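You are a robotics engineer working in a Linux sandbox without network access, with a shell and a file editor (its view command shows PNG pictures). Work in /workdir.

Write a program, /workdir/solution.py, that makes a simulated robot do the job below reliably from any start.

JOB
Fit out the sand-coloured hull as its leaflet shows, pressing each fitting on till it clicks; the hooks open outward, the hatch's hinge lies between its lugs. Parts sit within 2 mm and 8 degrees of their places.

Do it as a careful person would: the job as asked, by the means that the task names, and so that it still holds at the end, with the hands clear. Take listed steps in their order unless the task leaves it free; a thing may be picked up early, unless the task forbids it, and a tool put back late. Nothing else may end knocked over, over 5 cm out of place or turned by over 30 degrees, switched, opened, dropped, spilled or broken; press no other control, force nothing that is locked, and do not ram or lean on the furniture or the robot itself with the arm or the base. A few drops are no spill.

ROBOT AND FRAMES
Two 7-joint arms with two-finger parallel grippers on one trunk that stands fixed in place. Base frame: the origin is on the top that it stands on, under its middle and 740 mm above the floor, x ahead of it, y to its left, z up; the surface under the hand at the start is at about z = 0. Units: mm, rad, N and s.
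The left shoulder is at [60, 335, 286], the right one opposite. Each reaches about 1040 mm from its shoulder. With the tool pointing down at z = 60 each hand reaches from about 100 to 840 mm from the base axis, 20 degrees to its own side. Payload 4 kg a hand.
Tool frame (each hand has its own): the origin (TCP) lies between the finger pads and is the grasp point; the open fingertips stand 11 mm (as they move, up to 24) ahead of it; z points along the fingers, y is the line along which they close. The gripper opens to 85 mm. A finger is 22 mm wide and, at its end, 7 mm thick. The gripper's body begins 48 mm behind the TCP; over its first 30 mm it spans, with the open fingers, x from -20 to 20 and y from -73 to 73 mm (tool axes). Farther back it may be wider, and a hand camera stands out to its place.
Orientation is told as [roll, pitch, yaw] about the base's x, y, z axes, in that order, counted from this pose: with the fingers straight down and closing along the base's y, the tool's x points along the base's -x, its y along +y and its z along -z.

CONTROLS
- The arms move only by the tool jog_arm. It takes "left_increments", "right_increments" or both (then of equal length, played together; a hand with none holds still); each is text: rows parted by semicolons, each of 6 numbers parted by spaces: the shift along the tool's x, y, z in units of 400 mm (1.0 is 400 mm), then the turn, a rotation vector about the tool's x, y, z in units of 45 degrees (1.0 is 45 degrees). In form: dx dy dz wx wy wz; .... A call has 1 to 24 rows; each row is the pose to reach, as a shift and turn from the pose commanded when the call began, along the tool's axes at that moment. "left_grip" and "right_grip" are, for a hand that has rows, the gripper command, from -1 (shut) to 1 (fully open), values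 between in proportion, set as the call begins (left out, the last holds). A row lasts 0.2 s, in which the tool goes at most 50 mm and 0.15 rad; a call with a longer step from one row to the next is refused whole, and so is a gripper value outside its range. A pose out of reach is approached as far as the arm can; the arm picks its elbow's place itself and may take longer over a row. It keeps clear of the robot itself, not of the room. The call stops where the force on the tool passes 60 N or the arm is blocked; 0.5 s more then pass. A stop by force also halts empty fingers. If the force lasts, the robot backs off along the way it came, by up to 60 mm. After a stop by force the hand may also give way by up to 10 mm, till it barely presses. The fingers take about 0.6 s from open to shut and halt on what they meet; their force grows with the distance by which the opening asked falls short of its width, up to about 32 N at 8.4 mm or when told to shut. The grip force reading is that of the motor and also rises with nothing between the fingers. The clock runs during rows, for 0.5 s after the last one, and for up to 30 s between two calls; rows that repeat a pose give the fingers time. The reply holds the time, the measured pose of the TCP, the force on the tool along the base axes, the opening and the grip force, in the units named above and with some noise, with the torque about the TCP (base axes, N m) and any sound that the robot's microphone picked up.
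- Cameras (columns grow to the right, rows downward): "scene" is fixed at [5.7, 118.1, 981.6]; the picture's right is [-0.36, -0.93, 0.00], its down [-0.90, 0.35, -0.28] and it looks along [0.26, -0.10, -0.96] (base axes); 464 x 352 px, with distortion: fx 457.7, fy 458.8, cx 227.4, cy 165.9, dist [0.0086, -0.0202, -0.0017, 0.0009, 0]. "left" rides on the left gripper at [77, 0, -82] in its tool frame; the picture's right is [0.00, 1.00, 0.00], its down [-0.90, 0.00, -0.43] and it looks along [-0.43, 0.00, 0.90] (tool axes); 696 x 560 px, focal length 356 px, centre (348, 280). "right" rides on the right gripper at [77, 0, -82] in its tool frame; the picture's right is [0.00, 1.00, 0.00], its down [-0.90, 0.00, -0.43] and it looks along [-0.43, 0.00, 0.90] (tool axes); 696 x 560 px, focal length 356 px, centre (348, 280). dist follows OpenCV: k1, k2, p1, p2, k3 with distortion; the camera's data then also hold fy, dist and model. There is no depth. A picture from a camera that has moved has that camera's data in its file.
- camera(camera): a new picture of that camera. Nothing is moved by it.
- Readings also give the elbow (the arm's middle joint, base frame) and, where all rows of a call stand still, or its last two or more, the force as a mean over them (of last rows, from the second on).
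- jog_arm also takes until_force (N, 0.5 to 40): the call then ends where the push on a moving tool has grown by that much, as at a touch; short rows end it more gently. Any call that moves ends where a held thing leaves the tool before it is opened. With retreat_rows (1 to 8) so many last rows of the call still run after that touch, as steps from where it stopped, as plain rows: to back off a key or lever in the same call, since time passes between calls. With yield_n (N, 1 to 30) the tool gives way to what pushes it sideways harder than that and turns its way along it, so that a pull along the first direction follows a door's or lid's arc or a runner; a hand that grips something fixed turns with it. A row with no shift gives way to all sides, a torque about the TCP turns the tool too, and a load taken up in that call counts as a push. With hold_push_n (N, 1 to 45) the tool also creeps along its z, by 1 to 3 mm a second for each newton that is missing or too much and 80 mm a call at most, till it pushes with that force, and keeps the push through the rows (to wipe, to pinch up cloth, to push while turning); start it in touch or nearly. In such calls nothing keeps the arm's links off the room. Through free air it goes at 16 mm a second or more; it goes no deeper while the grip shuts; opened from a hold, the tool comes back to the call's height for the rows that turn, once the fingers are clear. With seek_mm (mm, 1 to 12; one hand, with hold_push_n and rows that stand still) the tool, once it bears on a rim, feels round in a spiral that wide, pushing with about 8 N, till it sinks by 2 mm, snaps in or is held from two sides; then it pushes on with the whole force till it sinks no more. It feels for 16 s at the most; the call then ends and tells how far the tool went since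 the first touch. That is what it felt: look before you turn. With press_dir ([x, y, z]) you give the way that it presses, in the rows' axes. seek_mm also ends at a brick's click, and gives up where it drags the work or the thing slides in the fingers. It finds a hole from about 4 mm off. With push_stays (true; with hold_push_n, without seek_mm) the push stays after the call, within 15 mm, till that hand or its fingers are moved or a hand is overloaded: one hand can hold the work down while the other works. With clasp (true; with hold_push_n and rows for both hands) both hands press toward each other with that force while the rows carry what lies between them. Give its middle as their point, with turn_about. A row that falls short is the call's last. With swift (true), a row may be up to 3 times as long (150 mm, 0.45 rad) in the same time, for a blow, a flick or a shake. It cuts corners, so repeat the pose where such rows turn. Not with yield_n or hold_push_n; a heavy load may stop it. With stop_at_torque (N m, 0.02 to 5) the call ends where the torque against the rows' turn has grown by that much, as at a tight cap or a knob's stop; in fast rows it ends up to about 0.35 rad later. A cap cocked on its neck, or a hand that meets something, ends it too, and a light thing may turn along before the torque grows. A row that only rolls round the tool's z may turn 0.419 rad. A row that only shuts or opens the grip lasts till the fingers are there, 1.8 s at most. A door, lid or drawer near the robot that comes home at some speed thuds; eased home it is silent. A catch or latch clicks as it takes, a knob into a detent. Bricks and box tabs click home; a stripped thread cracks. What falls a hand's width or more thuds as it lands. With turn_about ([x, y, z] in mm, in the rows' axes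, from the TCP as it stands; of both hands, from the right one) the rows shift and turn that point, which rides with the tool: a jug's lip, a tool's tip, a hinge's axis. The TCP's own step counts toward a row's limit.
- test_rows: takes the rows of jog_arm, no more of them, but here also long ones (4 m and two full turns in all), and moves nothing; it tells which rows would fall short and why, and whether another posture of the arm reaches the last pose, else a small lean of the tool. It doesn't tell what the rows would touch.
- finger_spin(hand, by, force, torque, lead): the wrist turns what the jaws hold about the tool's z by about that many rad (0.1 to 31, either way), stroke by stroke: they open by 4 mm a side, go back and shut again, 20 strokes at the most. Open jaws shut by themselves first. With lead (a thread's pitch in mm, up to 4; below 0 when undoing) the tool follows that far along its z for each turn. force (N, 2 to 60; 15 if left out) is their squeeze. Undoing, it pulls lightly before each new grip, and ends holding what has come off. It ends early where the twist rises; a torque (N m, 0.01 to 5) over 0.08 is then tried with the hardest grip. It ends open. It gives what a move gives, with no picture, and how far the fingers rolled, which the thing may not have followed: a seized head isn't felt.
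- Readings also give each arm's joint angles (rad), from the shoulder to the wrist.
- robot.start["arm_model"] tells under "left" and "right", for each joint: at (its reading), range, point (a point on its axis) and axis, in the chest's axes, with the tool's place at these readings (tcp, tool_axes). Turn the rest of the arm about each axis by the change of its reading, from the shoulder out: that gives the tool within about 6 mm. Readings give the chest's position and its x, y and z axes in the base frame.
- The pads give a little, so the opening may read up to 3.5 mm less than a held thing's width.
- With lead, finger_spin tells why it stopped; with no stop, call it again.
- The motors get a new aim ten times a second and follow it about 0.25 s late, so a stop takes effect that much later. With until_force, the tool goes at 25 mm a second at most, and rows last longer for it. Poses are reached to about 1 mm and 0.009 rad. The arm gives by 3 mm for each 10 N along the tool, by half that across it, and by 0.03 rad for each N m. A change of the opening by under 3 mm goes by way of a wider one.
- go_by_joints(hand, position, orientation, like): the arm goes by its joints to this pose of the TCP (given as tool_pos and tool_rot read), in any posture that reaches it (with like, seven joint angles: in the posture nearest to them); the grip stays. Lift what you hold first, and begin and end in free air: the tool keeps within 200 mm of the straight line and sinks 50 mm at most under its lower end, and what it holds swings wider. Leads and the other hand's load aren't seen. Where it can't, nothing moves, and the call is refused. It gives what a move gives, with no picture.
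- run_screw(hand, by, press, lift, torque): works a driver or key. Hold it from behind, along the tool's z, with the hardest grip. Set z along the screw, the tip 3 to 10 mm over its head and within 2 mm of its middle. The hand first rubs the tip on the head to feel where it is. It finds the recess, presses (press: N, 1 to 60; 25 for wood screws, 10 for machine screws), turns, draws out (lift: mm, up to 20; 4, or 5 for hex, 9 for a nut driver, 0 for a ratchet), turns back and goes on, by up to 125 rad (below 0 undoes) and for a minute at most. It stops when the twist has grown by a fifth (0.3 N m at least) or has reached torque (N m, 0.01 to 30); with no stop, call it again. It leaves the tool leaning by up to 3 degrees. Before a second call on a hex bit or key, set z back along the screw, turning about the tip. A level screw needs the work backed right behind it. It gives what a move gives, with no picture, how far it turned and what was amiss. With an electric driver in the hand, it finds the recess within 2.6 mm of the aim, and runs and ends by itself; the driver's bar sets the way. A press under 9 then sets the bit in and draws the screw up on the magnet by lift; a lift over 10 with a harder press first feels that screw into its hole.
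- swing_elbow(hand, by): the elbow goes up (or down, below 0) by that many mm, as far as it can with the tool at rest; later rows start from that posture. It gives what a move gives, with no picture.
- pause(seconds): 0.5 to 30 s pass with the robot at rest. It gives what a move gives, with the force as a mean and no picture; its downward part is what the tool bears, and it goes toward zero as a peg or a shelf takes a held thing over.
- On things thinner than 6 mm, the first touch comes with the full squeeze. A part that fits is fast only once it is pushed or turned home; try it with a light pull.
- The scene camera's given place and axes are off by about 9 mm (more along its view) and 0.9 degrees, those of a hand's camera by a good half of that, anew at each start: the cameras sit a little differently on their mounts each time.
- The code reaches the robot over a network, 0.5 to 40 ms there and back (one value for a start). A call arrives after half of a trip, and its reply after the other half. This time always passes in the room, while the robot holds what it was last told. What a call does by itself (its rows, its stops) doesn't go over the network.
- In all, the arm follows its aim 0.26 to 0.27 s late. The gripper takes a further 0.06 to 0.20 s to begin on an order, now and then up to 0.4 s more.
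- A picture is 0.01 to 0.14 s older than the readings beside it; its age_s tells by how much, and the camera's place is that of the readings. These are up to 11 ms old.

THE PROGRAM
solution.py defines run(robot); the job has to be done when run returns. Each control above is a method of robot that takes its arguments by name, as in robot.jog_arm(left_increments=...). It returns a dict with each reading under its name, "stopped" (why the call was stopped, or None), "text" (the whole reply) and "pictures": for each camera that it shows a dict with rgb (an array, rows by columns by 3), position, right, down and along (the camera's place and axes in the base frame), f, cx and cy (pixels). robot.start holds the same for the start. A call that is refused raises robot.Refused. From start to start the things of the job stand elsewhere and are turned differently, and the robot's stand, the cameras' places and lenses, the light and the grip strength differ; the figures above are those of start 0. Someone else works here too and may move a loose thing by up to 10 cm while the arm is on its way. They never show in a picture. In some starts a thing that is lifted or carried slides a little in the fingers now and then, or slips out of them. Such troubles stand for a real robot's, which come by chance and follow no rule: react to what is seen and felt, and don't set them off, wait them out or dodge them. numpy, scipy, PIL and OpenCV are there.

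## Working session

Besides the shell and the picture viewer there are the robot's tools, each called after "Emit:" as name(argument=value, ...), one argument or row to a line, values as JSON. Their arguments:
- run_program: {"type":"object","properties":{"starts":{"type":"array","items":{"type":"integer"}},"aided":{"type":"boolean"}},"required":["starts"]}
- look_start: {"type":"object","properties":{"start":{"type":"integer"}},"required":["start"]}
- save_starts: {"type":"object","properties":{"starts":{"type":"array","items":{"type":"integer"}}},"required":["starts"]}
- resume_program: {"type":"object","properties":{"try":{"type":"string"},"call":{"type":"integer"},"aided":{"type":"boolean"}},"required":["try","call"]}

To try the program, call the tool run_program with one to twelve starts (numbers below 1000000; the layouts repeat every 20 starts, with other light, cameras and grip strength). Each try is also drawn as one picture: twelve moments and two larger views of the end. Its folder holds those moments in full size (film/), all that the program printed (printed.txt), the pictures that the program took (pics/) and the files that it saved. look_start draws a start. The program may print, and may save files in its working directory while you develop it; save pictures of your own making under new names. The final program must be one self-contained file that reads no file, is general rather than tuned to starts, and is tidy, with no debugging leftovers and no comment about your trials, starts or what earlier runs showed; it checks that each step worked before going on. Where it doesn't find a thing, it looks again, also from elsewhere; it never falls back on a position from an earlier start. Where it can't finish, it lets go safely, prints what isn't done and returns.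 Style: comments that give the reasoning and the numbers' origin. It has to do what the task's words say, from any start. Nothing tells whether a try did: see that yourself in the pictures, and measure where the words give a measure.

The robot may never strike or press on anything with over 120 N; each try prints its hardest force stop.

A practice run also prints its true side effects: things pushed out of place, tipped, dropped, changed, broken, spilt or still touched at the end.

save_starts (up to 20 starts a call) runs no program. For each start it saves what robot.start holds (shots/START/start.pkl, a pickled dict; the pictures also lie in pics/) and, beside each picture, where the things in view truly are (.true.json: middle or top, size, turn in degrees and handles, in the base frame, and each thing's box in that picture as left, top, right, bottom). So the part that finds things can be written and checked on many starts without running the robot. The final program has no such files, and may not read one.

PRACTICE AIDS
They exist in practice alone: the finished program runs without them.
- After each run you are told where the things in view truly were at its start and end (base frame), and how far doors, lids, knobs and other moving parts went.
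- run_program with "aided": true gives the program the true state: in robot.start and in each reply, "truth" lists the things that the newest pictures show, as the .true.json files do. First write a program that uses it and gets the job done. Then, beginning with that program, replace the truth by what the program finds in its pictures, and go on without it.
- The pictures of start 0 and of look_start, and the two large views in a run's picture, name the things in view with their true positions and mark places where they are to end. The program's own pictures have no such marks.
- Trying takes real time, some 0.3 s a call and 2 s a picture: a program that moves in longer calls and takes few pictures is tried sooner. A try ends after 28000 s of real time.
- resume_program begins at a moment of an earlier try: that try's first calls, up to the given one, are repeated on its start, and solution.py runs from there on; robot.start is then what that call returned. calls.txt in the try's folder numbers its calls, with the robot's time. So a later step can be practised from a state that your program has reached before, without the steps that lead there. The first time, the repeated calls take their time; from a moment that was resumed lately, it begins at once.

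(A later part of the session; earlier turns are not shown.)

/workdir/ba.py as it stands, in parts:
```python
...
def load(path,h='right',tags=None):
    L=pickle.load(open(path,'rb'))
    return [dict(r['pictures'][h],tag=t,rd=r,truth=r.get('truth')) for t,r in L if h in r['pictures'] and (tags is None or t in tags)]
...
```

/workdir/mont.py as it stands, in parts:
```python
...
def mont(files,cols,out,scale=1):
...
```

```bash
cd /workdir; cat v/truth.txt | cut -c1-260 | head -300
```

```text
0 [376.2, 264.3, 349.9] [374.0, -38.8, 348.4] [0.1, -0.2, 285.8] [  5.7 118.1 981.6]
    large mud flap [277.0, 317.0, 27.0] [5.0, 22.0, 37.0] -85.0 0
    large mud flap [280.0, 281.0, 27.0] [5.0, 22.0, 37.0] -85.0 0
    large mud flap [283.0, 246.0, 27.0] [5.0, 22.0, 37.0] -85.0 0
    large mud flap [286.0, 210.0, 27.0] [5.0, 22.0, 37.0] -85.0 0
    large tow hook [290.0, 170.0, 26.0] [21.0, 12.0, 38.0] -85.0 0
    large tow hook [293.0, 134.0, 26.0] [21.0, 12.0, 38.0] -85.0 0
    large spare wheel [163.0, -157.0, 7.0] [30.0, 30.0, 14.0] 144.0 0
    large armour plate [206.0, 228.0, 5.0] [52.0, 44.0, 10.0] -176.0 0
    large hatch cover [274.0, -117.0, 6.0] [46.0, 36.0, 11.0] 142.0 0
    large stowage box [179.0, 56.0, 11.0] [22.0, 40.0, 22.0] -175.0 0
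    large sand-coloured hull [415.0, 65.0, 36.0] [338.0, 127.0, 53.0] -90.0 0
    fittings rack [285.0, 228.0, 8.0] [220.0, 48.0, 15.0] -85.0 0
    leaflet [606.0, 59.0, 133.0] [420.0, 193.0, 265.0] -91.0 0
    road wheel [409.0, -268.0, 10.0] [41.0, 41.0, 20.0] -90.0 0
    road wheel [337.0, -268.0, 10.0] [41.0, 41.0, 20.0] -90.0 0
    toothed drive wheel [481.0, -268.0, 10.0] [41.0, 41.0, 20.0] -90.0 0
1 [344.5, 420.2, 371.5] [376.0, 10.9, 294.8] [0.0, 0.1, 286.0] [ 24.8  40.5 957.3]
    large mud flap [297.0, 349.0, 27.0] [5.0, 22.0, 37.0] -91.0 0
    large mud flap [296.0, 313.0, 27.0] [5.0, 22.0, 37.0] -91.0 0
    large mud flap [295.0, 277.0, 27.0] [5.0, 22.0, 37.0] -91.0 0
    large mud flap [295.0, 241.0, 27.0] [5.0, 22.0, 37.0] -91.0 0
    large tow hook [294.0, 202.0, 26.0] [21.0, 12.0, 38.0] -91.0 0
    large tow hook [302.0, 99.0, 19.0] [21.0, 12.0, 38.0] 76.0 0
    large spare wheel [233.0, 100.0, 7.0] [30.0, 30.0, 14.0] -26.0 0
    large armour plate [242.0, -69.0, 5.0] [52.0, 44.0, 10.0] 102.0 0
    large hatch cover [210.0, 219.0, 6.0] [46.0, 36.0, 11.0] 172.0 0
    large stowage box [272.0, 19.0, 11.0] [22.0, 40.0, 22.0] 97.0 0
    large sand-coloured hull [415.0, 115.0, 36.0] [338.0, 127.0, 53.0] -90.0 0
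    leaflet [608.0, 89.0, 133.0] [420.0, 193.0, 265.0] -92.0 0
    road wheel [409.0, -218.0, 10.0] [41.0, 41.0, 20.0] -90.0 0
    road wheel [337.0, -218.0, 10.0] [41.0, 41.0, 20.0] -90.0 0
    toothed drive wheel [481.0, -218.0, 10.0] [41.0, 41.0, 20.0] -90.0 0
    road wheel [265.0, -218.0, 10.0] [41.0, 41.0, 20.0] -90.0 0
2 [278.8, 365.7, 308.0] [452.1, 83.9, 296.4] [0.1, -0.1, 285.8] [111.3  59.6 941.4]
    large mud flap [290.0, 340.0, 27.0] [5.0, 22.0, 37.0] -100.0 0
    large mud flap [284.0, 305.0, 27.0] [5.0, 22.0, 37.0] -100.0 0
    large mud flap [278.0, 269.0, 27.0] [5.0, 22.0, 37.0] -100.0 0
    large mud flap [272.0, 234.0, 27.0] [5.0, 22.0, 37.0] -100.0 0
    large tow hook [288.0, 66.0, 19.0] [21.0, 12.0, 38.0] 8.0 0
    large tow hook [260.0, 159.0, 26.0] [21.0, 12.0, 38.0] -100.0 0
    large spare wheel [366.0, 374.0, 7.0] [30.0, 30.0, 14.0] -98.0 0
    large armour plate [223.0, 1.0, 5.0] [52.0, 44.0, 10.0] -28.0 0
    large hatch cover [300.0, 4.0, 6.0] [46.0, 36.0, 11.0] -63.0 0
    large stowage box [269.0, -99.0, 11.0] [22.0, 40.0, 22.0] 145.0 0
    large sand-coloured hull [415.0, 115.0, 36.0] [338.0, 127.0, 53.0] -90.0 0
    leaflet [608.0, 153.0, 133.0] [420.0, 193.0, 265.0] -91.0 0
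    fittings rack [275.0, 251.0, 8.0] [220.0, 48.0, 15.0] -100.0 0
    toothed drive wheel [481.0, -218.0, 10.0] [41.0, 41.0, 20.0] -90.0 0
    road wheel [409.0, -218.0, 10.0] [41.0, 41.0, 20.0] -90.0 0
    road wheel [337.0, -218.0, 10.0] [41.0, 41.0, 20.0] -90.0 0
3 [407.1, 359.9, 283.6] [376.1, -8.9, 347.0] [-0.1, -0.1, 285.6] [  66.4 -704.8  317.2]
    large mud flap [272.0, 302.0, 27.0] [5.0, 22.0, 37.0] -92.0 0
    large mud flap [271.0, 266.0, 27.0] [5.0, 22.0, 37.0] -92.0 0
    large mud flap [270.0, 230.0, 27.0] [5.0, 22.0, 37.0] -92.0 0
    large mud flap [269.0, 194.0, 27.0] [5.0, 22.0, 37.0] -92.0 0
    large tow hook [285.0, 143.0, 24.0] [21.0, 12.0, 38.0] 144.0 0
    large tow hook [218.0, 16.0, 19.0] [21.0, 12.0, 38.0] 51.0 0
    large spare wheel [295.0, 50.0, 7.0] [30.0, 30.0, 14.0] -10.0 0
    large armour plate [177.0, -172.0, 5.0] [52.0, 44.0, 10.0] 57.0 0
    large hatch cover [390.0, -196.0, 6.0] [46.0, 36.0, 11.0] 86.0 0
    large stowage box [142.0, 112.0, 11.0] [22.0, 40.0, 22.0] -92.0 0
    large sand-coloured hull [415.0, 65.0, 36.0] [338.0, 127.0, 53.0] -90.0 0
    fittings rack [269.0, 212.0, 8.0] [220.0, 48.0, 15.0] -92.0 0
    leaflet [635.0, -2.0, 133.0] [420.0, 193.0, 265.0] -88.0 0
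    road wheel [409.0, -268.0, 10.0] [41.0, 41.0, 20.0] -90.0 0
    road wheel [337.0, -268.0, 10.0] [41.0, 41.0, 20.0] -90.0 0
    toothed drive wheel [481.0, -268.0, 10.0] [41.0, 41.0, 20.0] -90.0 0
4 [278.9, 365.8, 263.1] [375.0, 30.0, 301.4] [0.2, -0.1, 285.7] [-93.3  -2.4 792.7]
    large mud flap [280.0, 262.0, 27.0] [5.0, 22.0, 37.0] -94.0 0
    large mud flap [278.0, 226.0, 27.0] [5.0, 22.0, 37.0] -94.0 0
    large mud flap [276.0, 190.0, 27.0] [5.0, 22.0, 37.0] -94.0 0
    large mud flap [273.0, 154.0, 27.0] [5.0, 22.0, 37.0] -94.0 0
    large tow hook [271.0, 115.0, 26.0] [21.0, 12.0, 38.0] -94.0 0
    large tow hook [268.0, 79.0, 26.0] [21.0, 12.0, 38.0] -94.0 0
    large spare wheel [235.0, -113.0, 7.0] [30.0, 30.0, 14.0] -135.0 0
    large armour plate [187.0, 97.0, 5.0] [52.0, 44.0, 10.0] -127.0 0
    large hatch cover [202.0, 231.0, 6.0] [46.0, 36.0, 11.0] 85.0 0
    large stowage box [149.0, 26.0, 11.0] [22.0, 40.0, 22.0] 63.0 0
    large sand-coloured hull [415.0, 65.0, 36.0] [338.0, 127.0, 53.0] -90.0 0
    fittings rack [274.0, 172.0, 8.0] [220.0, 48.0, 15.0] -94.0 0
    leaflet [628.0, 18.0, 133.0] [420.0, 193.0, 265.0] -90.0 0
    road wheel [409.0, -268.0, 10.0] [41.0, 41.0, 20.0] -90.0 0
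    road wheel [337.0, -268.0, 10.0] [41.0, 41.0, 20.0] -90.0 0
    toothed drive wheel [481.0, -268.0, 10.0] [41.0, 41.0, 20.0] -90.0 0
5 [273.4, 369.8, 338.9] [374.9, 32.3, 308.2] [0.1, -0.2, 285.9] [-393.3 -432.4 1006.5]
    large mud flap [255.0, 323.0, 27.0] [5.0, 22.0, 37.0] -86.0 0
    large mud flap [257.0, 287.0, 27.0] [5.0, 22.0, 37.0] -86.0 0
    large mud flap [260.0, 251.0, 27.0] [5.0, 22.0, 37.0] -86.0 0
    large mud flap [263.0, 215.0, 27.0] [5.0, 22.0, 37.0] -86.0 0
    large tow hook [278.0, 78.0, 19.0] [21.0, 12.0, 38.0] 88.0 0
    large tow hook [302.0, 140.0, 13.0] [21.0, 12.0, 38.0] 6.0 107
    large spare wheel [160.0, 227.0, 7.0] [30.0, 30.0, 14.0] -22.0 0
    large armour plate [172.0, -50.0, 5.0] [52.0, 44.0, 10.0] 25.0 0
    large hatch cover [289.0, -109.0, 6.0] [46.0, 36.0, 11.0] -123.0 0
    large stowage box [251.0, -40.0, 11.0] [22.0, 40.0, 22.0] -92.0 0
    large sand-coloured hull [415.0, 65.0, 36.0] [338.0, 127.0, 53.0] -90.0 0
    leaflet [618.0, 69.0, 133.0] [420.0, 193.0, 265.0] -95.0 0
    fittings rack [261.0, 233.0, 8.0] [220.0, 48.0, 15.0] -86.0 0
    road wheel [409.0, -268.0, 10.0] [41.0, 41.0, 20.0] -90.0 0
    road wheel [337.0, -268.0, 10.0] [41.0, 41.0, 20.0] -90.0 0
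    toothed drive wheel [481.0, -268.0, 10.0] [41.0, 41.0, 20.0] -90.0 0
6 [233.0, 295.3, 319.5] [375.7, -21.8, 273.2] [0.0, 0.0, 285.8] [-13.2 -43.8 972.1]
    large mud flap [201.0, 286.0, 27.0] [5.0, 22.0, 37.0] -64.0 0
    large mud flap [217.0, 253.0, 27.0] [5.0, 22.0, 37.0] -64.0 0
    large mud flap [233.0, 221.0, 27.0] [5.0, 22.0, 37.0] -64.0 0
    large mud flap [249.0, 189.0, 27.0] [5.0, 22.0, 37.0] -64.0 0
    large tow hook [204.0, -100.0, 19.0] [21.0, 12.0, 38.0] 154.0 0
    large tow hook [277.0, -60.0, 19.0] [21.0, 12.0, 38.0] 87.0 0
    large spare wheel [359.0, 288.0, 7.0] [30.0, 30.0, 14.0] -118.0 0
    large armour plate [192.0, 47.0, 5.0] [52.0, 44.0, 10.0] -175.0 0
    large hatch cover [170.0, -51.0, 6.0] [46.0, 36.0, 11.0] -17.0 0
    large stowage box [222.0, -215.0, 11.0] [22.0, 40.0, 22.0] -81.0 0
    large sand-coloured hull [415.0, 65.0, 36.0] [338.0, 127.0, 53.0] -90.0 0
    fittings rack [241.0, 205.0, 8.0] [220.0, 48.0, 15.0] -64.0 0
    leaflet [642.0, 72.0, 133.0] [420.0, 193.0, 265.0] -89.0 0
    road wheel [409.0, -268.0, 10.0] [41.0, 41.0, 20.0] -90.0 0
    road wheel [337.0, -268.0, 10.0] [41.0, 41.0, 20.0] -90.0 0
    toothed drive wheel [481.0, -268.0, 10.0] [41.0, 41.0, 20.0] -90.0 0
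7 [297.0, 351.0, 302.0] [373.1, 47.4, 308.6] [0.1, 0.1, 285.9] [-92.1   4.2 793.7]
    large mud flap [254.0, 307.0, 27.0] [5.0, 22.0, 37.0] -94.0 0
    large mud flap [251.0, 271.0, 27.0] [5.0, 22.0, 37.0] -94.0 0
    large mud flap [248.0, 235.0, 27.0] [5.0, 22.0, 37.0] -94.0 0
    large mud flap [246.0, 199.0, 27.0] [5.0, 22.0, 37.0] -94.0 0
    large tow hook [242.0, 160.0, 26.0] [21.0, 12.0, 38.0] -94.0 0
    large tow hook [240.0, 124.0, 26.0] [21.0, 12.0, 38.0] -94.0 0
    large spare wheel [317.0, 178.0, 7.0] [30.0, 30.0, 14.0] 73.0 0
    large armour plate [164.0, -179.0, 5.0] [52.0, 44.0, 10.0] -48.0 0
    large hatch cover [205.0, 18.0, 6.0] [46.0, 36.0, 11.0] 22.0 0
    large stowage box [363.0, -176.0, 11.0] [22.0, 40.0, 22.0] 72.0 0
    large sand-coloured hull [415.0, 65.0, 36.0] [338.0, 127.0, 53.0] -90.0 0
    fittings rack [247.0, 217.0, 8.0] [220.0, 48.0, 15.0] -94.0 0
    leaflet [621.0, 132.0, 133.0] [420.0, 193.0, 265.0] -87.0 0
    road wheel [409.0, -268.0, 10.0] [41.0, 41.0, 20.0] -90.0 0
    road wheel [337.0, -268.0, 10.0] [41.0, 41.0, 20.0] -90.0 0
    toothed drive wheel [481.0, -268.0, 10.0] [41.0, 41.0, 20.0] -90.0 0
8 [396.0, 371.9, 300.0] [375.2, 28.4, 291.4] [0.0, 0.1, 285.7] [100.6 253.6 979.1]
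    large mud flap [307.0, 296.0, 27.0] [5.0, 22.0, 37.0] -97.0 0
    large mud flap [302.0, 260.0, 27.0] [5.0, 22.0, 37.0] -97.0 0
    large mud flap [298.0, 225.0, 27.0] [5.0, 22.0, 37.0] -97.0 0
    large mud flap [293.0, 189.0, 27.0] [5.0, 22.0, 37.0] -97.0 0
    large tow hook [276.0, 54.0, 19.0] [21.0, 12.0, 38.0] -126.0 0
    large tow hook [284.0, 114.0, 26.0] [21.0, 12.0, 38.0] -97.0 0
    large spare wheel [214.0, 192.0, 7.0] [30.0, 30.0, 14.0] 78.0 0
    large armour plate [367.0, -185.0, 5.0] [52.0, 44.0, 10.0] 65.0 0
    large hatch cover [274.0, -106.0, 6.0] [46.0, 36.0, 11.0] 121.0 0
    large stowage box [178.0, -56.0, 11.0] [22.0, 40.0, 22.0] -171.0 0
    large sand-coloured hull [415.0, 65.0, 36.0] [338.0, 127.0, 53.0] -90.0 0
    leaflet [620.0, 144.0, 133.0] [420.0, 193.0, 265.0] -89.0 0
    fittings rack [296.0, 207.0, 8.0] [220.0, 48.0, 15.0] -97.0 0
    road wheel [409.0, -268.0, 10.0] [41.0, 41.0, 20.0] -90.0 0
    road wheel [337.0, -268.0, 10.0] [41.0, 41.0, 20.0] -90.0 0
    toothed drive wheel [481.0, -268.0, 10.0] [41.0, 41.0, 20.0] -90.0 0
9 [258.2, 273.7, 281.3] [373.7, -42.1, 370.2] [0.1, -0.1, 285.7] [ 15.  161.1 900.5]
    large mud flap [284.0, 250.0, 27.0] [5.0, 22.0, 37.0] -92.0 0
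    large mud flap [283.0, 214.0, 27.0] [5.0, 22.0, 37.0] -92.0 0
    large mud flap [282.0, 178.0, 27.0] [5.0, 22.0, 37.0] -92.0 0
    large mud flap [280.0, 142.0, 27.0] [5.0, 22.0, 37.0] -92.0 0
    large tow hook [267.0, 15.0, 19.0] [21.0, 12.0, 38.0] -41.0 0
    large tow hook [277.0, 67.0, 26.0] [21.0, 12.0, 38.0] -92.0 0
    large spare wheel [271.0, -39.0, 7.0] [30.0, 30.0, 14.0] -7.0 0
    large armour plate [162.0, -179.0, 5.0] [52.0, 44.0, 10.0] -46.0 0
    large hatch cover [144.0, 103.0, 6.0] [46.0, 36.0, 11.0] -19.0 0
    large stowage box [235.0, -97.0, 11.0] [22.0, 40.0, 22.0] -143.0 0
    fittings rack [281.0, 160.0, 8.0] [220.0, 48.0, 15.0] -92.0 0
    large sand-coloured hull [415.0, 65.0, 36.0] [338.0, 127.0, 53.0] -90.0 0
    leaflet [616.0, 49.0, 133.0] [420.0, 193.0, 265.0] -87.0 0
    road wheel [409.0, -268.0, 10.0] [41.0, 41.0, 20.0] -90.0 0
    road wheel [337.0, -268.0, 10.0] [41.0, 41.0, 20.0] -90.0 0
    toothed drive wheel [481.0, -268.0, 10.0] [41.0, 41.0, 20.0] -90.0 0
10 [441.4, 484.7, 310.6] [376.5, 5.1, 339.4] [0.1, 0.0, 286.0] [113.2  89.6 980.3]
    large mud flap [260.0, 514.0, 27.0] [5.0, 22.0, 37.0] -86.0 0
    large mud flap [263.0, 478.0, 27.0] [5.0, 22.0, 37.0] -86.0 0
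    large mud flap [266.0, 442.0, 27.0] [5.0, 22.0, 37.0] -86.0 0
    large mud flap [268.0, 406.0, 27.0] [5.0, 22.0, 37.0] -86.0 0
    large tow hook [271.0, 367.0, 26.0] [21.0, 12.0, 38.0] -86.0 0
    large tow hook [298.0, 215.0, 19.0] [21.0, 12.0, 38.0] -162.0 0
    large spare wheel [242.0, 576.0, 7.0] [30.0, 30.0, 14.0] 29.0 0
    large armour plate [51.0, 128.0, 5.0] [52.0, 44.0, 10.0] -156.0 0
    large hatch cover [242.0, 204.0, 6.0] [46.0, 36.0, 11.0] 155.0 0
    large stowage box [149.0, 175.0, 11.0] [22.0, 40.0, 22.0] 173.0 0
    road wheel [409.0, -68.0, 10.0] [41.0, 41.0, 20.0] -90.0 0
    road wheel [337.0, -68.0, 10.0] [41.0, 41.0, 20.0] -90.0 0
    toothed drive wheel [481.0, -68.0, 10.0] [41.0, 41.0, 20.0] -90.0 0
    road wheel [265.0, -68.0, 10.0] [41.0, 41.0, 20.0] -90.0 0
    large sand-coloured hull [415.0, 265.0, 36.0] [338.0, 127.0, 53.0] -90.0 0
    fittings rack [267.0, 424.0, 8.0] [220.0, 48.0, 15.0] -86.0 0
11 [398.3, 369.6, 335.2] [373.7, 43.8, 271.4] [-0.1, -0.0, 285.9] [  90.5 -985.6  496.7]
    large mud flap [290.0, 319.0, 27.0] [5.0, 22.0, 37.0] -92.0 0
    large mud flap [288.0, 283.0, 27.0] [5.0, 22.0, 37.0] -92.0 0
    large mud flap [287.0, 247.0, 27.0] [5.0, 22.0, 37.0] -92.0 0
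    large mud flap [286.0, 211.0, 27.0] [5.0, 22.0, 37.0] -92.0 0
    large tow hook [238.0, 66.0, 19.0] [21.0, 12.0, 38.0] 38.0 0
    large tow hook [238.0, 133.0, 5.0] [21.0, 12.0, 38.0] 117.0 94
    large spare wheel [216.0, -11.0, 7.0] [30.0, 30.0, 14.0] 40.0 0
    large armour plate [289.0, -122.0, 5.0] [52.0, 44.0, 10.0] -35.0 0
    large hatch cover [161.0, 61.0, 6.0] [46.0, 36.0, 11.0] -24.0 0
    large stowage box [202.0, -86.0, 11.0] [22.0, 40.0, 22.0] 44.0 0
    large sand-coloured hull [415.0, 65.0, 36.0] [338.0, 127.0, 53.0] -90.0 0
    leaflet [617.0, 107.0, 133.0] [420.0, 193.0, 265.0] -84.0 0
    fittings rack [286.0, 229.0, 8.0] [220.0, 48.0, 15.0] -92.0 0
    road wheel [409.0, -268.0, 10.0] [41.0, 41.0, 20.0] -90.0 0
    road wheel [337.0, -268.0, 10.0] [41.0, 41.0, 20.0] -90.0 0
    toothed drive wheel [481.0, -268.0, 10.0] [41.0, 41.0, 20.0] -90.0 0
12 [278.8, 365.6, 346.3] [374.1, 40.1, 309.4] [-0.1, 0.0, 285.7] [-92.  -26.3 964.1]
    large mud flap [300.0, 322.0, 27.0] [5.0, 22.0, 37.0] -98.0 0
    large mud flap [295.0, 287.0, 27.0] [5.0, 22.0, 37.0] -98.0 0
    large mud flap [290.0, 251.0, 27.0] [5.0, 22.0, 37.0] -98.0 0
    large mud flap [285.0, 215.0, 27.0] [5.0, 22.0, 37.0] -98.0 0
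    large tow hook [255.0, -60.0, 19.0] [21.0, 12.0, 38.0] 40.0 0
    large tow hook [239.0, 74.0, 19.0] [21.0, 12.0, 38.0] 25.0 0
    large spare wheel [135.0, 224.0, 7.0] [30.0, 30.0, 14.0] -172.0 0
    large armour plate [271.0, -129.0, 5.0] [52.0, 44.0, 10.0] -66.0 0
    large hatch cover [151.0, -2.0, 6.0] [46.0, 36.0, 11.0] -159.0 0
    large stowage box [158.0, 103.0, 11.0] [22.0, 40.0, 22.0] -90.0 0
    large sand-coloured hull [415.0, 65.0, 36.0] [338.0, 127.0, 53.0] -90.0 0
    leaflet [633.0, 67.0, 133.0] [420.0, 193.0, 265.0] -90.0 0
    fittings rack [287.0, 233.0, 8.0] [220.0, 48.0, 15.0] -98.0 0
    road wheel [409.0, -268.0, 10.0] [41.0, 41.0, 20.0] -90.0 0
    road wheel [337.0, -268.0, 10.0] [41.0, 41.0, 20.0] -90.0 0
    toothed drive wheel [481.0, -268.0, 10.0] [41.0, 41.0, 20.0] -90.0 0
13 [414.0, 470.5, 344.3] [373.2, 49.4, 333.0] [-0.1, 0.0, 286.0] [ 70.1 157.4 992.1]
    large mud flap [253.0, 413.0, 27.0] [5.0, 22.0, 37.0] -90.0 0
    large mud flap [253.0, 377.0, 27.0] [5.0, 22.0, 37.0] -90.0 0
    large mud flap [252.0, 341.0, 27.0] [5.0, 22.0, 37.0] -90.0 0
    large mud flap [252.0, 305.0, 27.0] [5.0, 22.0, 37.0] -90.0 0
    large tow hook [252.0, 265.0, 26.0] [21.0, 12.0, 38.0] -90.0 0
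    large tow hook [251.0, 229.0, 26.0] [21.0, 12.0, 38.0] -90.0 0
    large spare wheel [315.0, 105.0, 7.0] [30.0, 30.0, 14.0] 17.0 0
    large armour plate [182.0, -111.0, 5.0] [52.0, 44.0, 10.0] -58.0 0
    large hatch cover [244.0, 125.0, 6.0] [46.0, 36.0, 11.0] -143.0 0
    large stowage box [452.0, -75.0, 11.0] [22.0, 40.0, 22.0] -133.0 0
    large sand-coloured hull [415.0, 165.0, 36.0] [338.0, 127.0, 53.0] -90.0 0
    leaflet [635.0, 78.0, 133.0] [420.0, 193.0, 265.0] -90.0 0
    road wheel [409.0, -168.0, 10.0] [41.0, 41.0, 20.0] -90.0 0
    road wheel [337.0, -168.0, 10.0] [41.0, 41.0, 20.0] -90.0 0
    fittings rack [252.0, 323.0, 8.0] [220.0, 48.0, 15.0] -90.0 0
    toothed drive wheel [481.0, -168.0, 10.0] [41.0, 41.0, 20.0] -90.0 0
14 [302.7, 346.1, 356.8] [375.8, -13.7, 295.5] [0.0, 0.2, 285.8] [ 20.6 -30.5 951.7]
    large mud flap [292.0, 277.0, 27.0] [5.0, 22.0, 37.0] -103.0 0
    large mud flap [284.0, 242.0, 27.0] [5.0, 22.0, 37.0] -103.0 0
    large mud flap [276.0, 207.0, 27.0] [5.0, 22.0, 37.0] -103.0 0
    large mud flap [267.0, 172.0, 27.0] [5.0, 22.0, 37.0] -103.0 0
    large tow hook [258.0, 133.0, 26.0] [21.0, 12.0, 38.0] -103.0 0
    large tow hook [250.0, 98.0, 26.0] [21.0, 12.0, 38.0] -103.0 0
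    large spare wheel [212.0, -70.0, 7.0] [30.0, 30.0, 14.0] 33.0 0
    large armour plate [115.0, 30.0, 5.0] [52.0, 44.0, 10.0] -6.0 0
    large hatch cover [129.0, 169.0, 6.0] [46.0, 36.0, 11.0] 125.0 0
    large stowage box [213.0, -179.0, 11.0] [22.0, 40.0, 22.0] 24.0 0
    large sand-coloured hull [415.0, 65.0, 36.0] [338.0, 127.0, 53.0] -90.0 0
    leaflet [613.0, 92.0, 133.0] [420.0, 193.0, 265.0] -91.0 0
    fittings rack [271.0, 189.0, 8.0] [220.0, 48.0, 15.0] -103.0 0
    road wheel [409.0, -268.0, 10.0] [41.0, 41.0, 20.0] -90.0 0
    road wheel [337.0, -268.0, 10.0] [41.0, 41.0, 20.0] -90.0 0
    toothed drive wheel [481.0, -268.0, 10.0] [41.0, 41.0, 20.0] -90.0 0
15 [291.2, 355.9, 302.3] [375.7, 16.4, 291.9] [0.2, -0.2, 285.7] [-25.7 -82.3 969.7]
    large mud flap [246.0, 324.0, 27.0] [5.0, 22.0, 37.0] -79.0 0
    large mud flap [253.0, 288.0, 27.0] [5.0, 22.0, 37.0] -79.0 0
    large mud flap [260.0, 253.0, 27.0] [5.0, 22.0, 37.0] -79.0 0
    large mud flap [266.0, 218.0, 27.0] [5.0, 22.0, 37.0] -79.0 0
    large tow hook [274.0, 179.0, 26.0] [21.0, 12.0, 38.0] -79.0 0
    large tow hook [280.0, 144.0, 26.0] [21.0, 12.0, 38.0] -79.0 0
    large spare wheel [244.0, -69.0, 7.0] [30.0, 30.0, 14.0] 34.0 0
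    large armour plate [441.0, -191.0, 5.0] [52.0, 44.0, 10.0] 43.0 0
    large hatch cover [163.0, 52.0, 6.0] [46.0, 36.0, 11.0] -157.0 0
    large stowage box [230.0, -193.0, 11.0] [22.0, 40.0, 22.0] -109.0 0
    large sand-coloured hull [415.0, 65.0, 36.0] [338.0, 127.0, 53.0] -90.0 0
    fittings rack [263.0, 235.0, 8.0] [220.0, 48.0, 15.0] -79.0 0
    leaflet [625.0, 110.0, 133.0] [420.0, 193.0, 265.0] -88.0 0
    road wheel [409.0, -268.0, 10.0] [41.0, 41.0, 20.0] -90.0 0
    road wheel [337.0, -268.0, 10.0] [41.0, 41.0, 20.0] -90.0 0
    toothed drive wheel [481.0, -268.0, 10.0] [41.0, 41.0, 20.0] -90.0 0
16 [203.9, 316.0, 339.9] [376.1, 10.7, 281.5] [0.2, -0.2, 285.8] [ 17.3 -66.6 971.4]
    large mud flap [177.0, 219.0, 27.0] [5.0, 22.0, 37.0] -105.0 0
    large mud flap [168.0, 184.0, 27.0] [5.0, 22.0, 37.0] -105.0 0
    large mud flap [158.0, 149.0, 27.0] [5.0, 22.0, 37.0] -105.0 0
    large mud flap [149.0, 115.0, 27.0] [5.0, 22.0, 37.0] -105.0 0
    large tow hook [183.0, -11.0, 19.0] [21.0, 12.0, 38.0] -106.0 0
    large tow hook [129.0, 42.0, 26.0] [21.0, 12.0, 38.0] -105.0 0
    large spare wheel [342.0, 325.0, 7.0] [30.0, 30.0, 14.0] 17.0 0
    large armour plate [199.0, -167.0, 5.0] [52.0, 44.0, 10.0] -62.0 0
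    large hatch cover [114.0, -30.0, 6.0] [46.0, 36.0, 11.0] 0.0 0
    large stowage box [308.0, -186.0, 11.0] [22.0, 40.0, 22.0] 27.0 0
    leaflet [514.0, 14.0, 133.0] [420.0, 193.0, 265.0] -88.0 0
    large sand-coloured hull [315.0, 65.0, 36.0] [338.0, 127.0, 53.0] -90.0 0
    fittings rack [154.0, 132.0, 8.0] [220.0, 48.0, 15.0] -105.0 0
    toothed drive wheel [381.0, -268.0, 10.0] [41.0, 41.0, 20.0] -90.0 0
    road wheel [309.0, -268.0, 10.0] [41.0, 41.0, 20.0] -90.0 0
    road wheel [237.0, -268.0, 10.0] [41.0, 41.0, 20.0] -90.0 0
17 [366.3, 278.1, 343.4] [373.3, -48.8, 303.9] [0.0, -0.1, 285.7] [ 105.5   29.6 1020. ]
    large mud flap [288.0, 253.0, 27.0] [5.0, 22.0, 37.0] -90.0 0
    large mud flap [288.0, 217.0, 27.0] [5.0, 22.0, 37.0] -90.0 0
    large mud flap [288.0, 181.0, 27.0] [5.0, 22.0, 37.0] -90.0 0
    large mud flap [289.0, 145.0, 27.0] [5.0, 22.0, 37.0] -90.0 0
    large tow hook [231.0, 40.0, 19.0] [21.0, 12.0, 38.0] 88.0 0
    large tow hook [310.0, 96.0, 24.0] [21.0, 12.0, 38.0] 66.0 0
    large spare wheel [149.0, -165.0, 7.0] [30.0, 30.0, 14.0] -4.0 0
    large armour plate [271.0, -120.0, 5.0] [52.0, 44.0, 10.0] -155.0 0
    large hatch cover [202.0, -35.0, 6.0] [46.0, 36.0, 11.0] -179.0 0
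    large stowage box [201.0, 198.0, 11.0] [22.0, 40.0, 22.0] -39.0 0
```

```bash
cd /workdir; tail -40 v/truth.txt; ls src runs shots/0 shots/0/pics; tail -36 solution.py; cat mont.py
```

```text
    large armour plate [271.0, -120.0, 5.0] [52.0, 44.0, 10.0] -155.0 0
    large hatch cover [202.0, -35.0, 6.0] [46.0, 36.0, 11.0] -179.0 0
    large stowage box [201.0, 198.0, 11.0] [22.0, 40.0, 22.0] -39.0 0
    large sand-coloured hull [415.0, 65.0, 36.0] [338.0, 127.0, 53.0] -90.0 0
    leaflet [612.0, -15.0, 133.0] [420.0, 193.0, 265.0] -89.0 0
    fittings rack [288.0, 163.0, 8.0] [220.0, 48.0, 15.0] -90.0 0
    road wheel [409.0, -268.0, 10.0] [41.0, 41.0, 20.0] -90.0 0
    road wheel [337.0, -268.0, 10.0] [41.0, 41.0, 20.0] -90.0 0
    toothed drive wheel [481.0, -268.0, 10.0] [41.0, 41.0, 20.0] -90.0 0
18 [205.4, 314.9, 311.0] [368.7, 74.3, 320.3] [-0.0, -0.0, 285.8] [-312.  -479.4  459.8]
    large mud flap [260.0, 284.0, 27.0] [5.0, 22.0, 37.0] -83.0 0
    large mud flap [264.0, 249.0, 27.0] [5.0, 22.0, 37.0] -83.0 0
    large mud flap [269.0, 213.0, 27.0] [5.0, 22.0, 37.0] -83.0 0
    large mud flap [273.0, 177.0, 27.0] [5.0, 22.0, 37.0] -83.0 0
    large tow hook [278.0, 138.0, 26.0] [21.0, 12.0, 38.0] -83.0 0
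    large tow hook [315.0, 75.0, 7.0] [21.0, 12.0, 38.0] 27.0 98
    large spare wheel [193.0, 113.0, 7.0] [30.0, 30.0, 14.0] 140.0 0
    large armour plate [333.0, -180.0, 5.0] [52.0, 44.0, 10.0] -1.0 0
    large hatch cover [168.0, 190.0, 6.0] [46.0, 36.0, 11.0] -162.0 0
    large stowage box [256.0, -143.0, 11.0] [22.0, 40.0, 22.0] -84.0 0
    large sand-coloured hull [415.0, 65.0, 36.0] [338.0, 127.0, 53.0] -90.0 0
    fittings rack [271.0, 195.0, 8.0] [220.0, 48.0, 15.0] -83.0 0
    leaflet [624.0, 83.0, 133.0] [420.0, 193.0, 265.0] -91.0 0
19 [396.7, 371.7, 297.9] [376.3, -2.0, 314.5] [0.0, -0.2, 285.7] [  2.7 -51.  981.7]
    large mud flap [276.0, 295.0, 27.0] [5.0, 22.0, 37.0] -109.0 0
    large mud flap [265.0, 261.0, 27.0] [5.0, 22.0, 37.0] -109.0 0
    large mud flap [253.0, 227.0, 27.0] [5.0, 22.0, 37.0] -109.0 0
    large mud flap [241.0, 193.0, 27.0] [5.0, 22.0, 37.0] -109.0 0
    large tow hook [228.0, 156.0, 26.0] [21.0, 12.0, 38.0] -109.0 0
    large tow hook [228.0, 7.0, 19.0] [21.0, 12.0, 38.0] 15.0 0
    large spare wheel [300.0, -26.0, 7.0] [30.0, 30.0, 14.0] 134.0 0
    large armour plate [74.0, -206.0, 5.0] [52.0, 44.0, 10.0] 159.0 0
    large hatch cover [132.0, -113.0, 6.0] [46.0, 36.0, 11.0] -61.0 0
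    large stowage box [294.0, -140.0, 11.0] [22.0, 40.0, 22.0] 64.0 0
    large sand-coloured hull [415.0, 65.0, 36.0] [338.0, 127.0, 53.0] -90.0 0
    leaflet [633.0, 125.0, 133.0] [420.0, 193.0, 265.0] -88.0 0
    fittings rack [247.0, 210.0, 8.0] [220.0, 48.0, 15.0] -109.0 0
    road wheel [409.0, -268.0, 10.0] [41.0, 41.0, 20.0] -90.0 0
    road wheel [337.0, -268.0, 10.0] [41.0, 41.0, 20.0] -90.0 0
    toothed drive wheel [481.0, -268.0, 10.0] [41.0, 41.0, 20.0] -90.0 0
runs:
002_start5
003_start0
004_start0
005_start0
006_start0
007_start0
008_start0
009_start0
010_start0
011_start0

shots/0:
pics
start.pkl

shots/0/pics:
000_left.json
000_left.png
000_left.true.json
000_right.json
000_right.png
000_right.true.json
000_scene.json
000_scene.png
000_scene.true.json

src:
            d=J.T@np.linalg.solve(J@J.T+25*np.eye(6),e);q[idx]+=d/max(1,abs(d).max()/.5)
        return None
def run(robot):
    robot=Spy(robot)
    b=Bot(robot); P=np.pi; A=np.array; h='right'
    def rep(t): print(t,b.last['right_tool_pos'],b.last['right_ft_force'],b.last.get('right_mean force'),b.last['right_grip_width'])
    b.jgo('left',[330,300,500],tool(0))
    J=[('flap',A([286,210]),-85,22,27,8,[466.7,-96.6],-90,16.4),
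       ('flap',A([283,246]),-85,22,27,8,[466.7,217.6],-90,16.4),
       ('flap',A([280,281]),-85,22,27,8,[362.7,-96.6],-90,16.4),
       ('flap',A([277,317]),-85,22,27,8,[362.7,217.6],-90,16.4),
       ('box',A([179,56]),-85+90,40,8,0,[414.7,222.3],-90,31),
       ('hook',A([293,134]),-85,8,27,7,[430.7,-95-4.5],-90,24.5)]
    for n,xy,y0,w,tz,fz,txy,y1,sz in J:
        z=tz+tip(w);R=tool(np.radians(y0))
        b.jgo(h,[*xy,130],R); b.grip(h,(w+12)/42.5-1)
        fine(b,h,A([*xy,z]),R)
        b.grip(h,-1);rep(n+' gripped');dz=b.pose(h)[0][2]-fz
        fine(b,h,A([*xy,100]),R,9);r=b.shot(h,n+'_hand')
        print([(t['centre'],t['yaw'],t['tilt']) for t in r['truth'] if n in t['name'] and t['centre'][2]>50],b.pose(h)[0])
        R=tool(np.radians(y1))
        b.jgo(h,[*txy,sz+dz+50],R)
        if b.last['right_grip_width']<2: print('LOST');continue
        fine(b,h,A([*txy,sz+dz+11]),R);rep(' above (seat at %.1f)'%(sz+dz));r=b.shot(h,n+'_above')
        print([(t['centre'],t['yaw'],t['tilt']) for t in r['truth'] if n in t['name'] and t['centre'][0]>340])
        for F,k in ((6,8),(6,3),(10,3)):
            push(b,h,F,k);rep(' push %d'%F)
        if n!='flap' or xy[1]==210:
            for k in range(14):
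                b.jog(right_increments='0 0 -0.0025 0 0 0;0 0 -0.0025 0 0 0;0 0 -0.0025 0 0 0');rep('  pull')
                if 'pop' in b.last['text']: break
            for F,k in ((6,8),(6,3)):
                push(b,h,F,k);rep(' push %d'%F)
        b.grip(h,(w+8)/42.5-1);rep(' open')
        fine(b,h,A([*txy,sz+dz+60]),R,9);r=b.shot(h,n+'_done')
        print([(t['centre'],t['yaw'],t['tilt']) for t in r['truth'] if n in t['name'] and t['centre'][0]>340])
import cv2,numpy as np,sys
def mont(files,cols,out,scale=1):
    ims=[cv2.imread(f) if isinstance(f,str) else f for f in files]
    if scale!=1: ims=[cv2.resize(i,None,fx=scale,fy=scale,interpolation=cv2.INTER_AREA if scale<1 else cv2.INTER_CUBIC) for i in ims]
    h=max(i.shape[0] for i in ims);w=max(i.shape[1] for i in ims)
    rows=(len(ims)+cols-1)//cols
    M=np.zeros((rows*h,cols*w,3),np.uint8)
    for k,i in enumerate(ims):
        M[k//cols*h:k//cols*h+i.shape[0],k%cols*w:k%cols*w+i.shape[1]]=i
    cv2.imwrite(out,M)
```

View /workdir/start0/pics/000_scene.png

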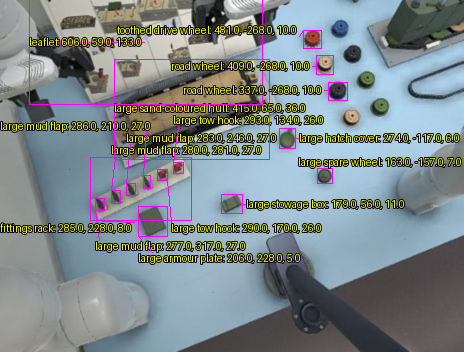

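View /workdir/start0/pics/000_right.png

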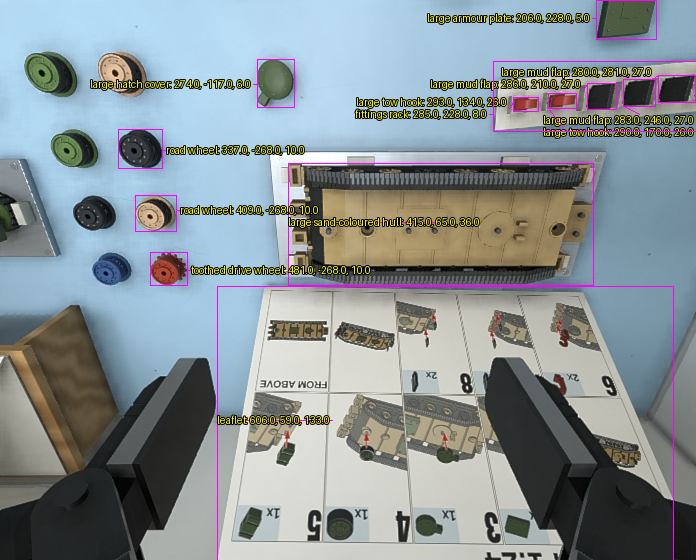

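View /workdir/start0/pics/000_left.png

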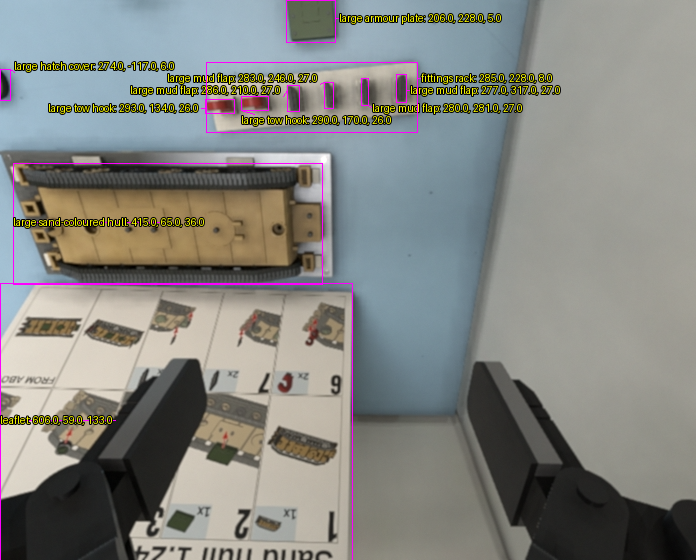

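```bash
cd /workdir; python -c "
from ba import *
for r in ['003','005','006','007','008','009','010','011']:
    try:
        V=load('runs/%s_start0/log.pkl'%r)
        print(r,[(i,p['tag']) for i,p in enumerate(V)])
    except Exception as e: print(r,e)
from mont import mont
V=load('runs/009_start0/log.pkl')
mont([p['rgb'][140:500,170:530,::-1] for p in V],5,'v/a.png')
"
```

```text
003 [(0, 'leaf'), (1, 'leaf'), (2, 'leaf'), (3, 'leaf'), (4, 'leaf'), (5, 'leaf'), (6, 'hull'), (7, 'hull'), (8, 'hull'), (9, 'hull'), (10, 'part'), (11, 'part'), (12, 'part'), (13, 'part'), (14, 'part'), (15, 'part')]
005 [(0, 'hull'), (1, 'hull'), (2, 'hull'), (3, 'hull'), (4, 'hull'), (5, 'hull'), (6, 'hull'), (7, 'hull'), (8, 'hull'), (9, 'hull'), (10, 'hull'), (11, 'hull'), (12, 'hull'), (13, 'hull'), (14, 'hull'), (15, 'hull'), (16, 'hull'), (17, 'hull'), (18, 'hull'), (19, 'hull'), (20, 'hull'), (21, 'hull'), (22, 'hull'), (23, 'hull'), (24, 'hull')]
006 [(0, 'gx'), (1, 'gy'), (2, 'gy'), (3, 'gy'), (4, 'gy'), (5, 'gy'), (6, 'trunk'), (7, 'own'), (8, 'own'), (9, 'own'), (10, 'own'), (11, 'own'), (12, 'rack'), (13, 'rack'), (14, 'rack'), (15, 'rack'), (16, 'rack'), (17, 'rack'), (18, 'rack')]
007 [(0, 'plate_pre'), (1, 'plate_hand'), (2, 'plate_above'), (3, 'plate_done'), (4, 'hatch_pre'), (5, 'hatch_hand'), (6, 'hatch_above'), (7, 'hatch_done'), (8, 'wheel_pre'), (9, 'wheel_hand'), (10, 'wheel_above'), (11, 'wheel_done'), (12, 'box_pre'), (13, 'box_hand'), (14, 'box_above'), (15, 'box_done'), (16, 'hook_pre'), (17, 'hook_hand')]
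008 [Errno 2] No such file or directory: 'runs/008_start0/log.pkl'
009 [(0, 'plate_hand'), (1, 'plate_above'), (2, 'plate_done'), (3, 'hatch_hand'), (4, 'hatch_above'), (5, 'hatch_done'), (6, 'box_hand'), (7, 'box_above'), (8, 'box_done'), (9, 'hook_hand')]
010 [(0, 'box_pre'), (1, 'box_at'), (2, 'box_hand'), (3, 'box_above'), (4, 'box_in'), (5, 'box_done'), (6, 'hook_pre'), (7, 'hook_at'), (8, 'hook_hand'), (9, 'hook_above'), (10, 'hook_in'), (11, 'hook_done'), (12, 'hook_pre'), (13, 'hook_at'), (14, 'hook_hand'), (15, 'hook_above'), (16, 'hook_in'), (17, 'hook_done'), (18, 'flap_pre'), (19, 'flap_at'), (20, 'flap_hand'), (21, 'flap_above'), (22, 'flap_in'), (23, 'flap_done'), (24, 'flap_pre'), (25, 'flap_at'), (26, 'flap_hand'), (27, 'flap_above'), (28, 'flap_in'), (29, 'flap_done'), (30, 'flap_pre'), (31, 'flap_at'), (32, 'flap_hand'), (33, 'flap_above'), (34, 'flap_in'), (35, 'flap_done')]
011 [(0, 'flap_hand'), (1, 'flap_hand'), (2, 'flap_above'), (3, 'flap_done'), (4, 'flap_hand'), (5, 'flap_above'), (6, 'flap_done'), (7, 'flap_hand'), (8, 'flap_above'), (9, 'flap_done'), (10, 'box_hand'), (11, 'box_above'), (12, 'box_done'), (13, 'hook_hand'), (14, 'hook_above'), (15, 'hook_done')]
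```

View /workdir/v/a.png

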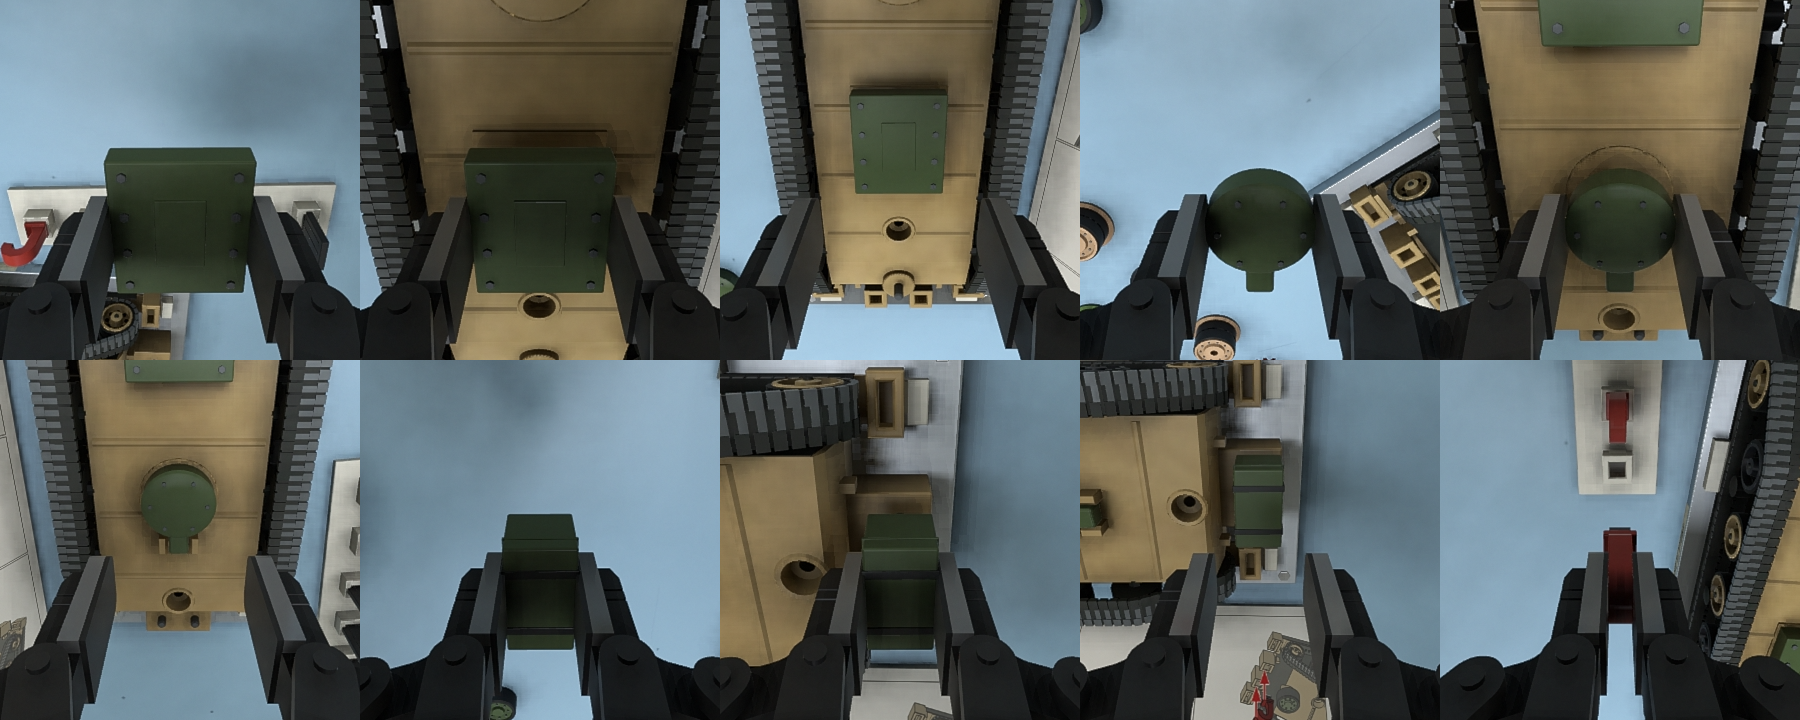

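```bash
cd /workdir; python -c "
from ba import *
from mont import mont
V=load('runs/003_start0/log.pkl')[10:]+load('runs/006_start0/log.pkl')[12:18]
mont([p['rgb'][100:420,130:570,::-1] for p in V],4,'v/a.png')
V=load('runs/010_start0/log.pkl')
mont([V[i]['rgb'][200:500,200:500,::-1] for i in (0,1,2,3,4,5,6,7,8,9,10,11,24,25,26,27,28,29)],6,'v/b.png')
"
```

```text
(no output)
```

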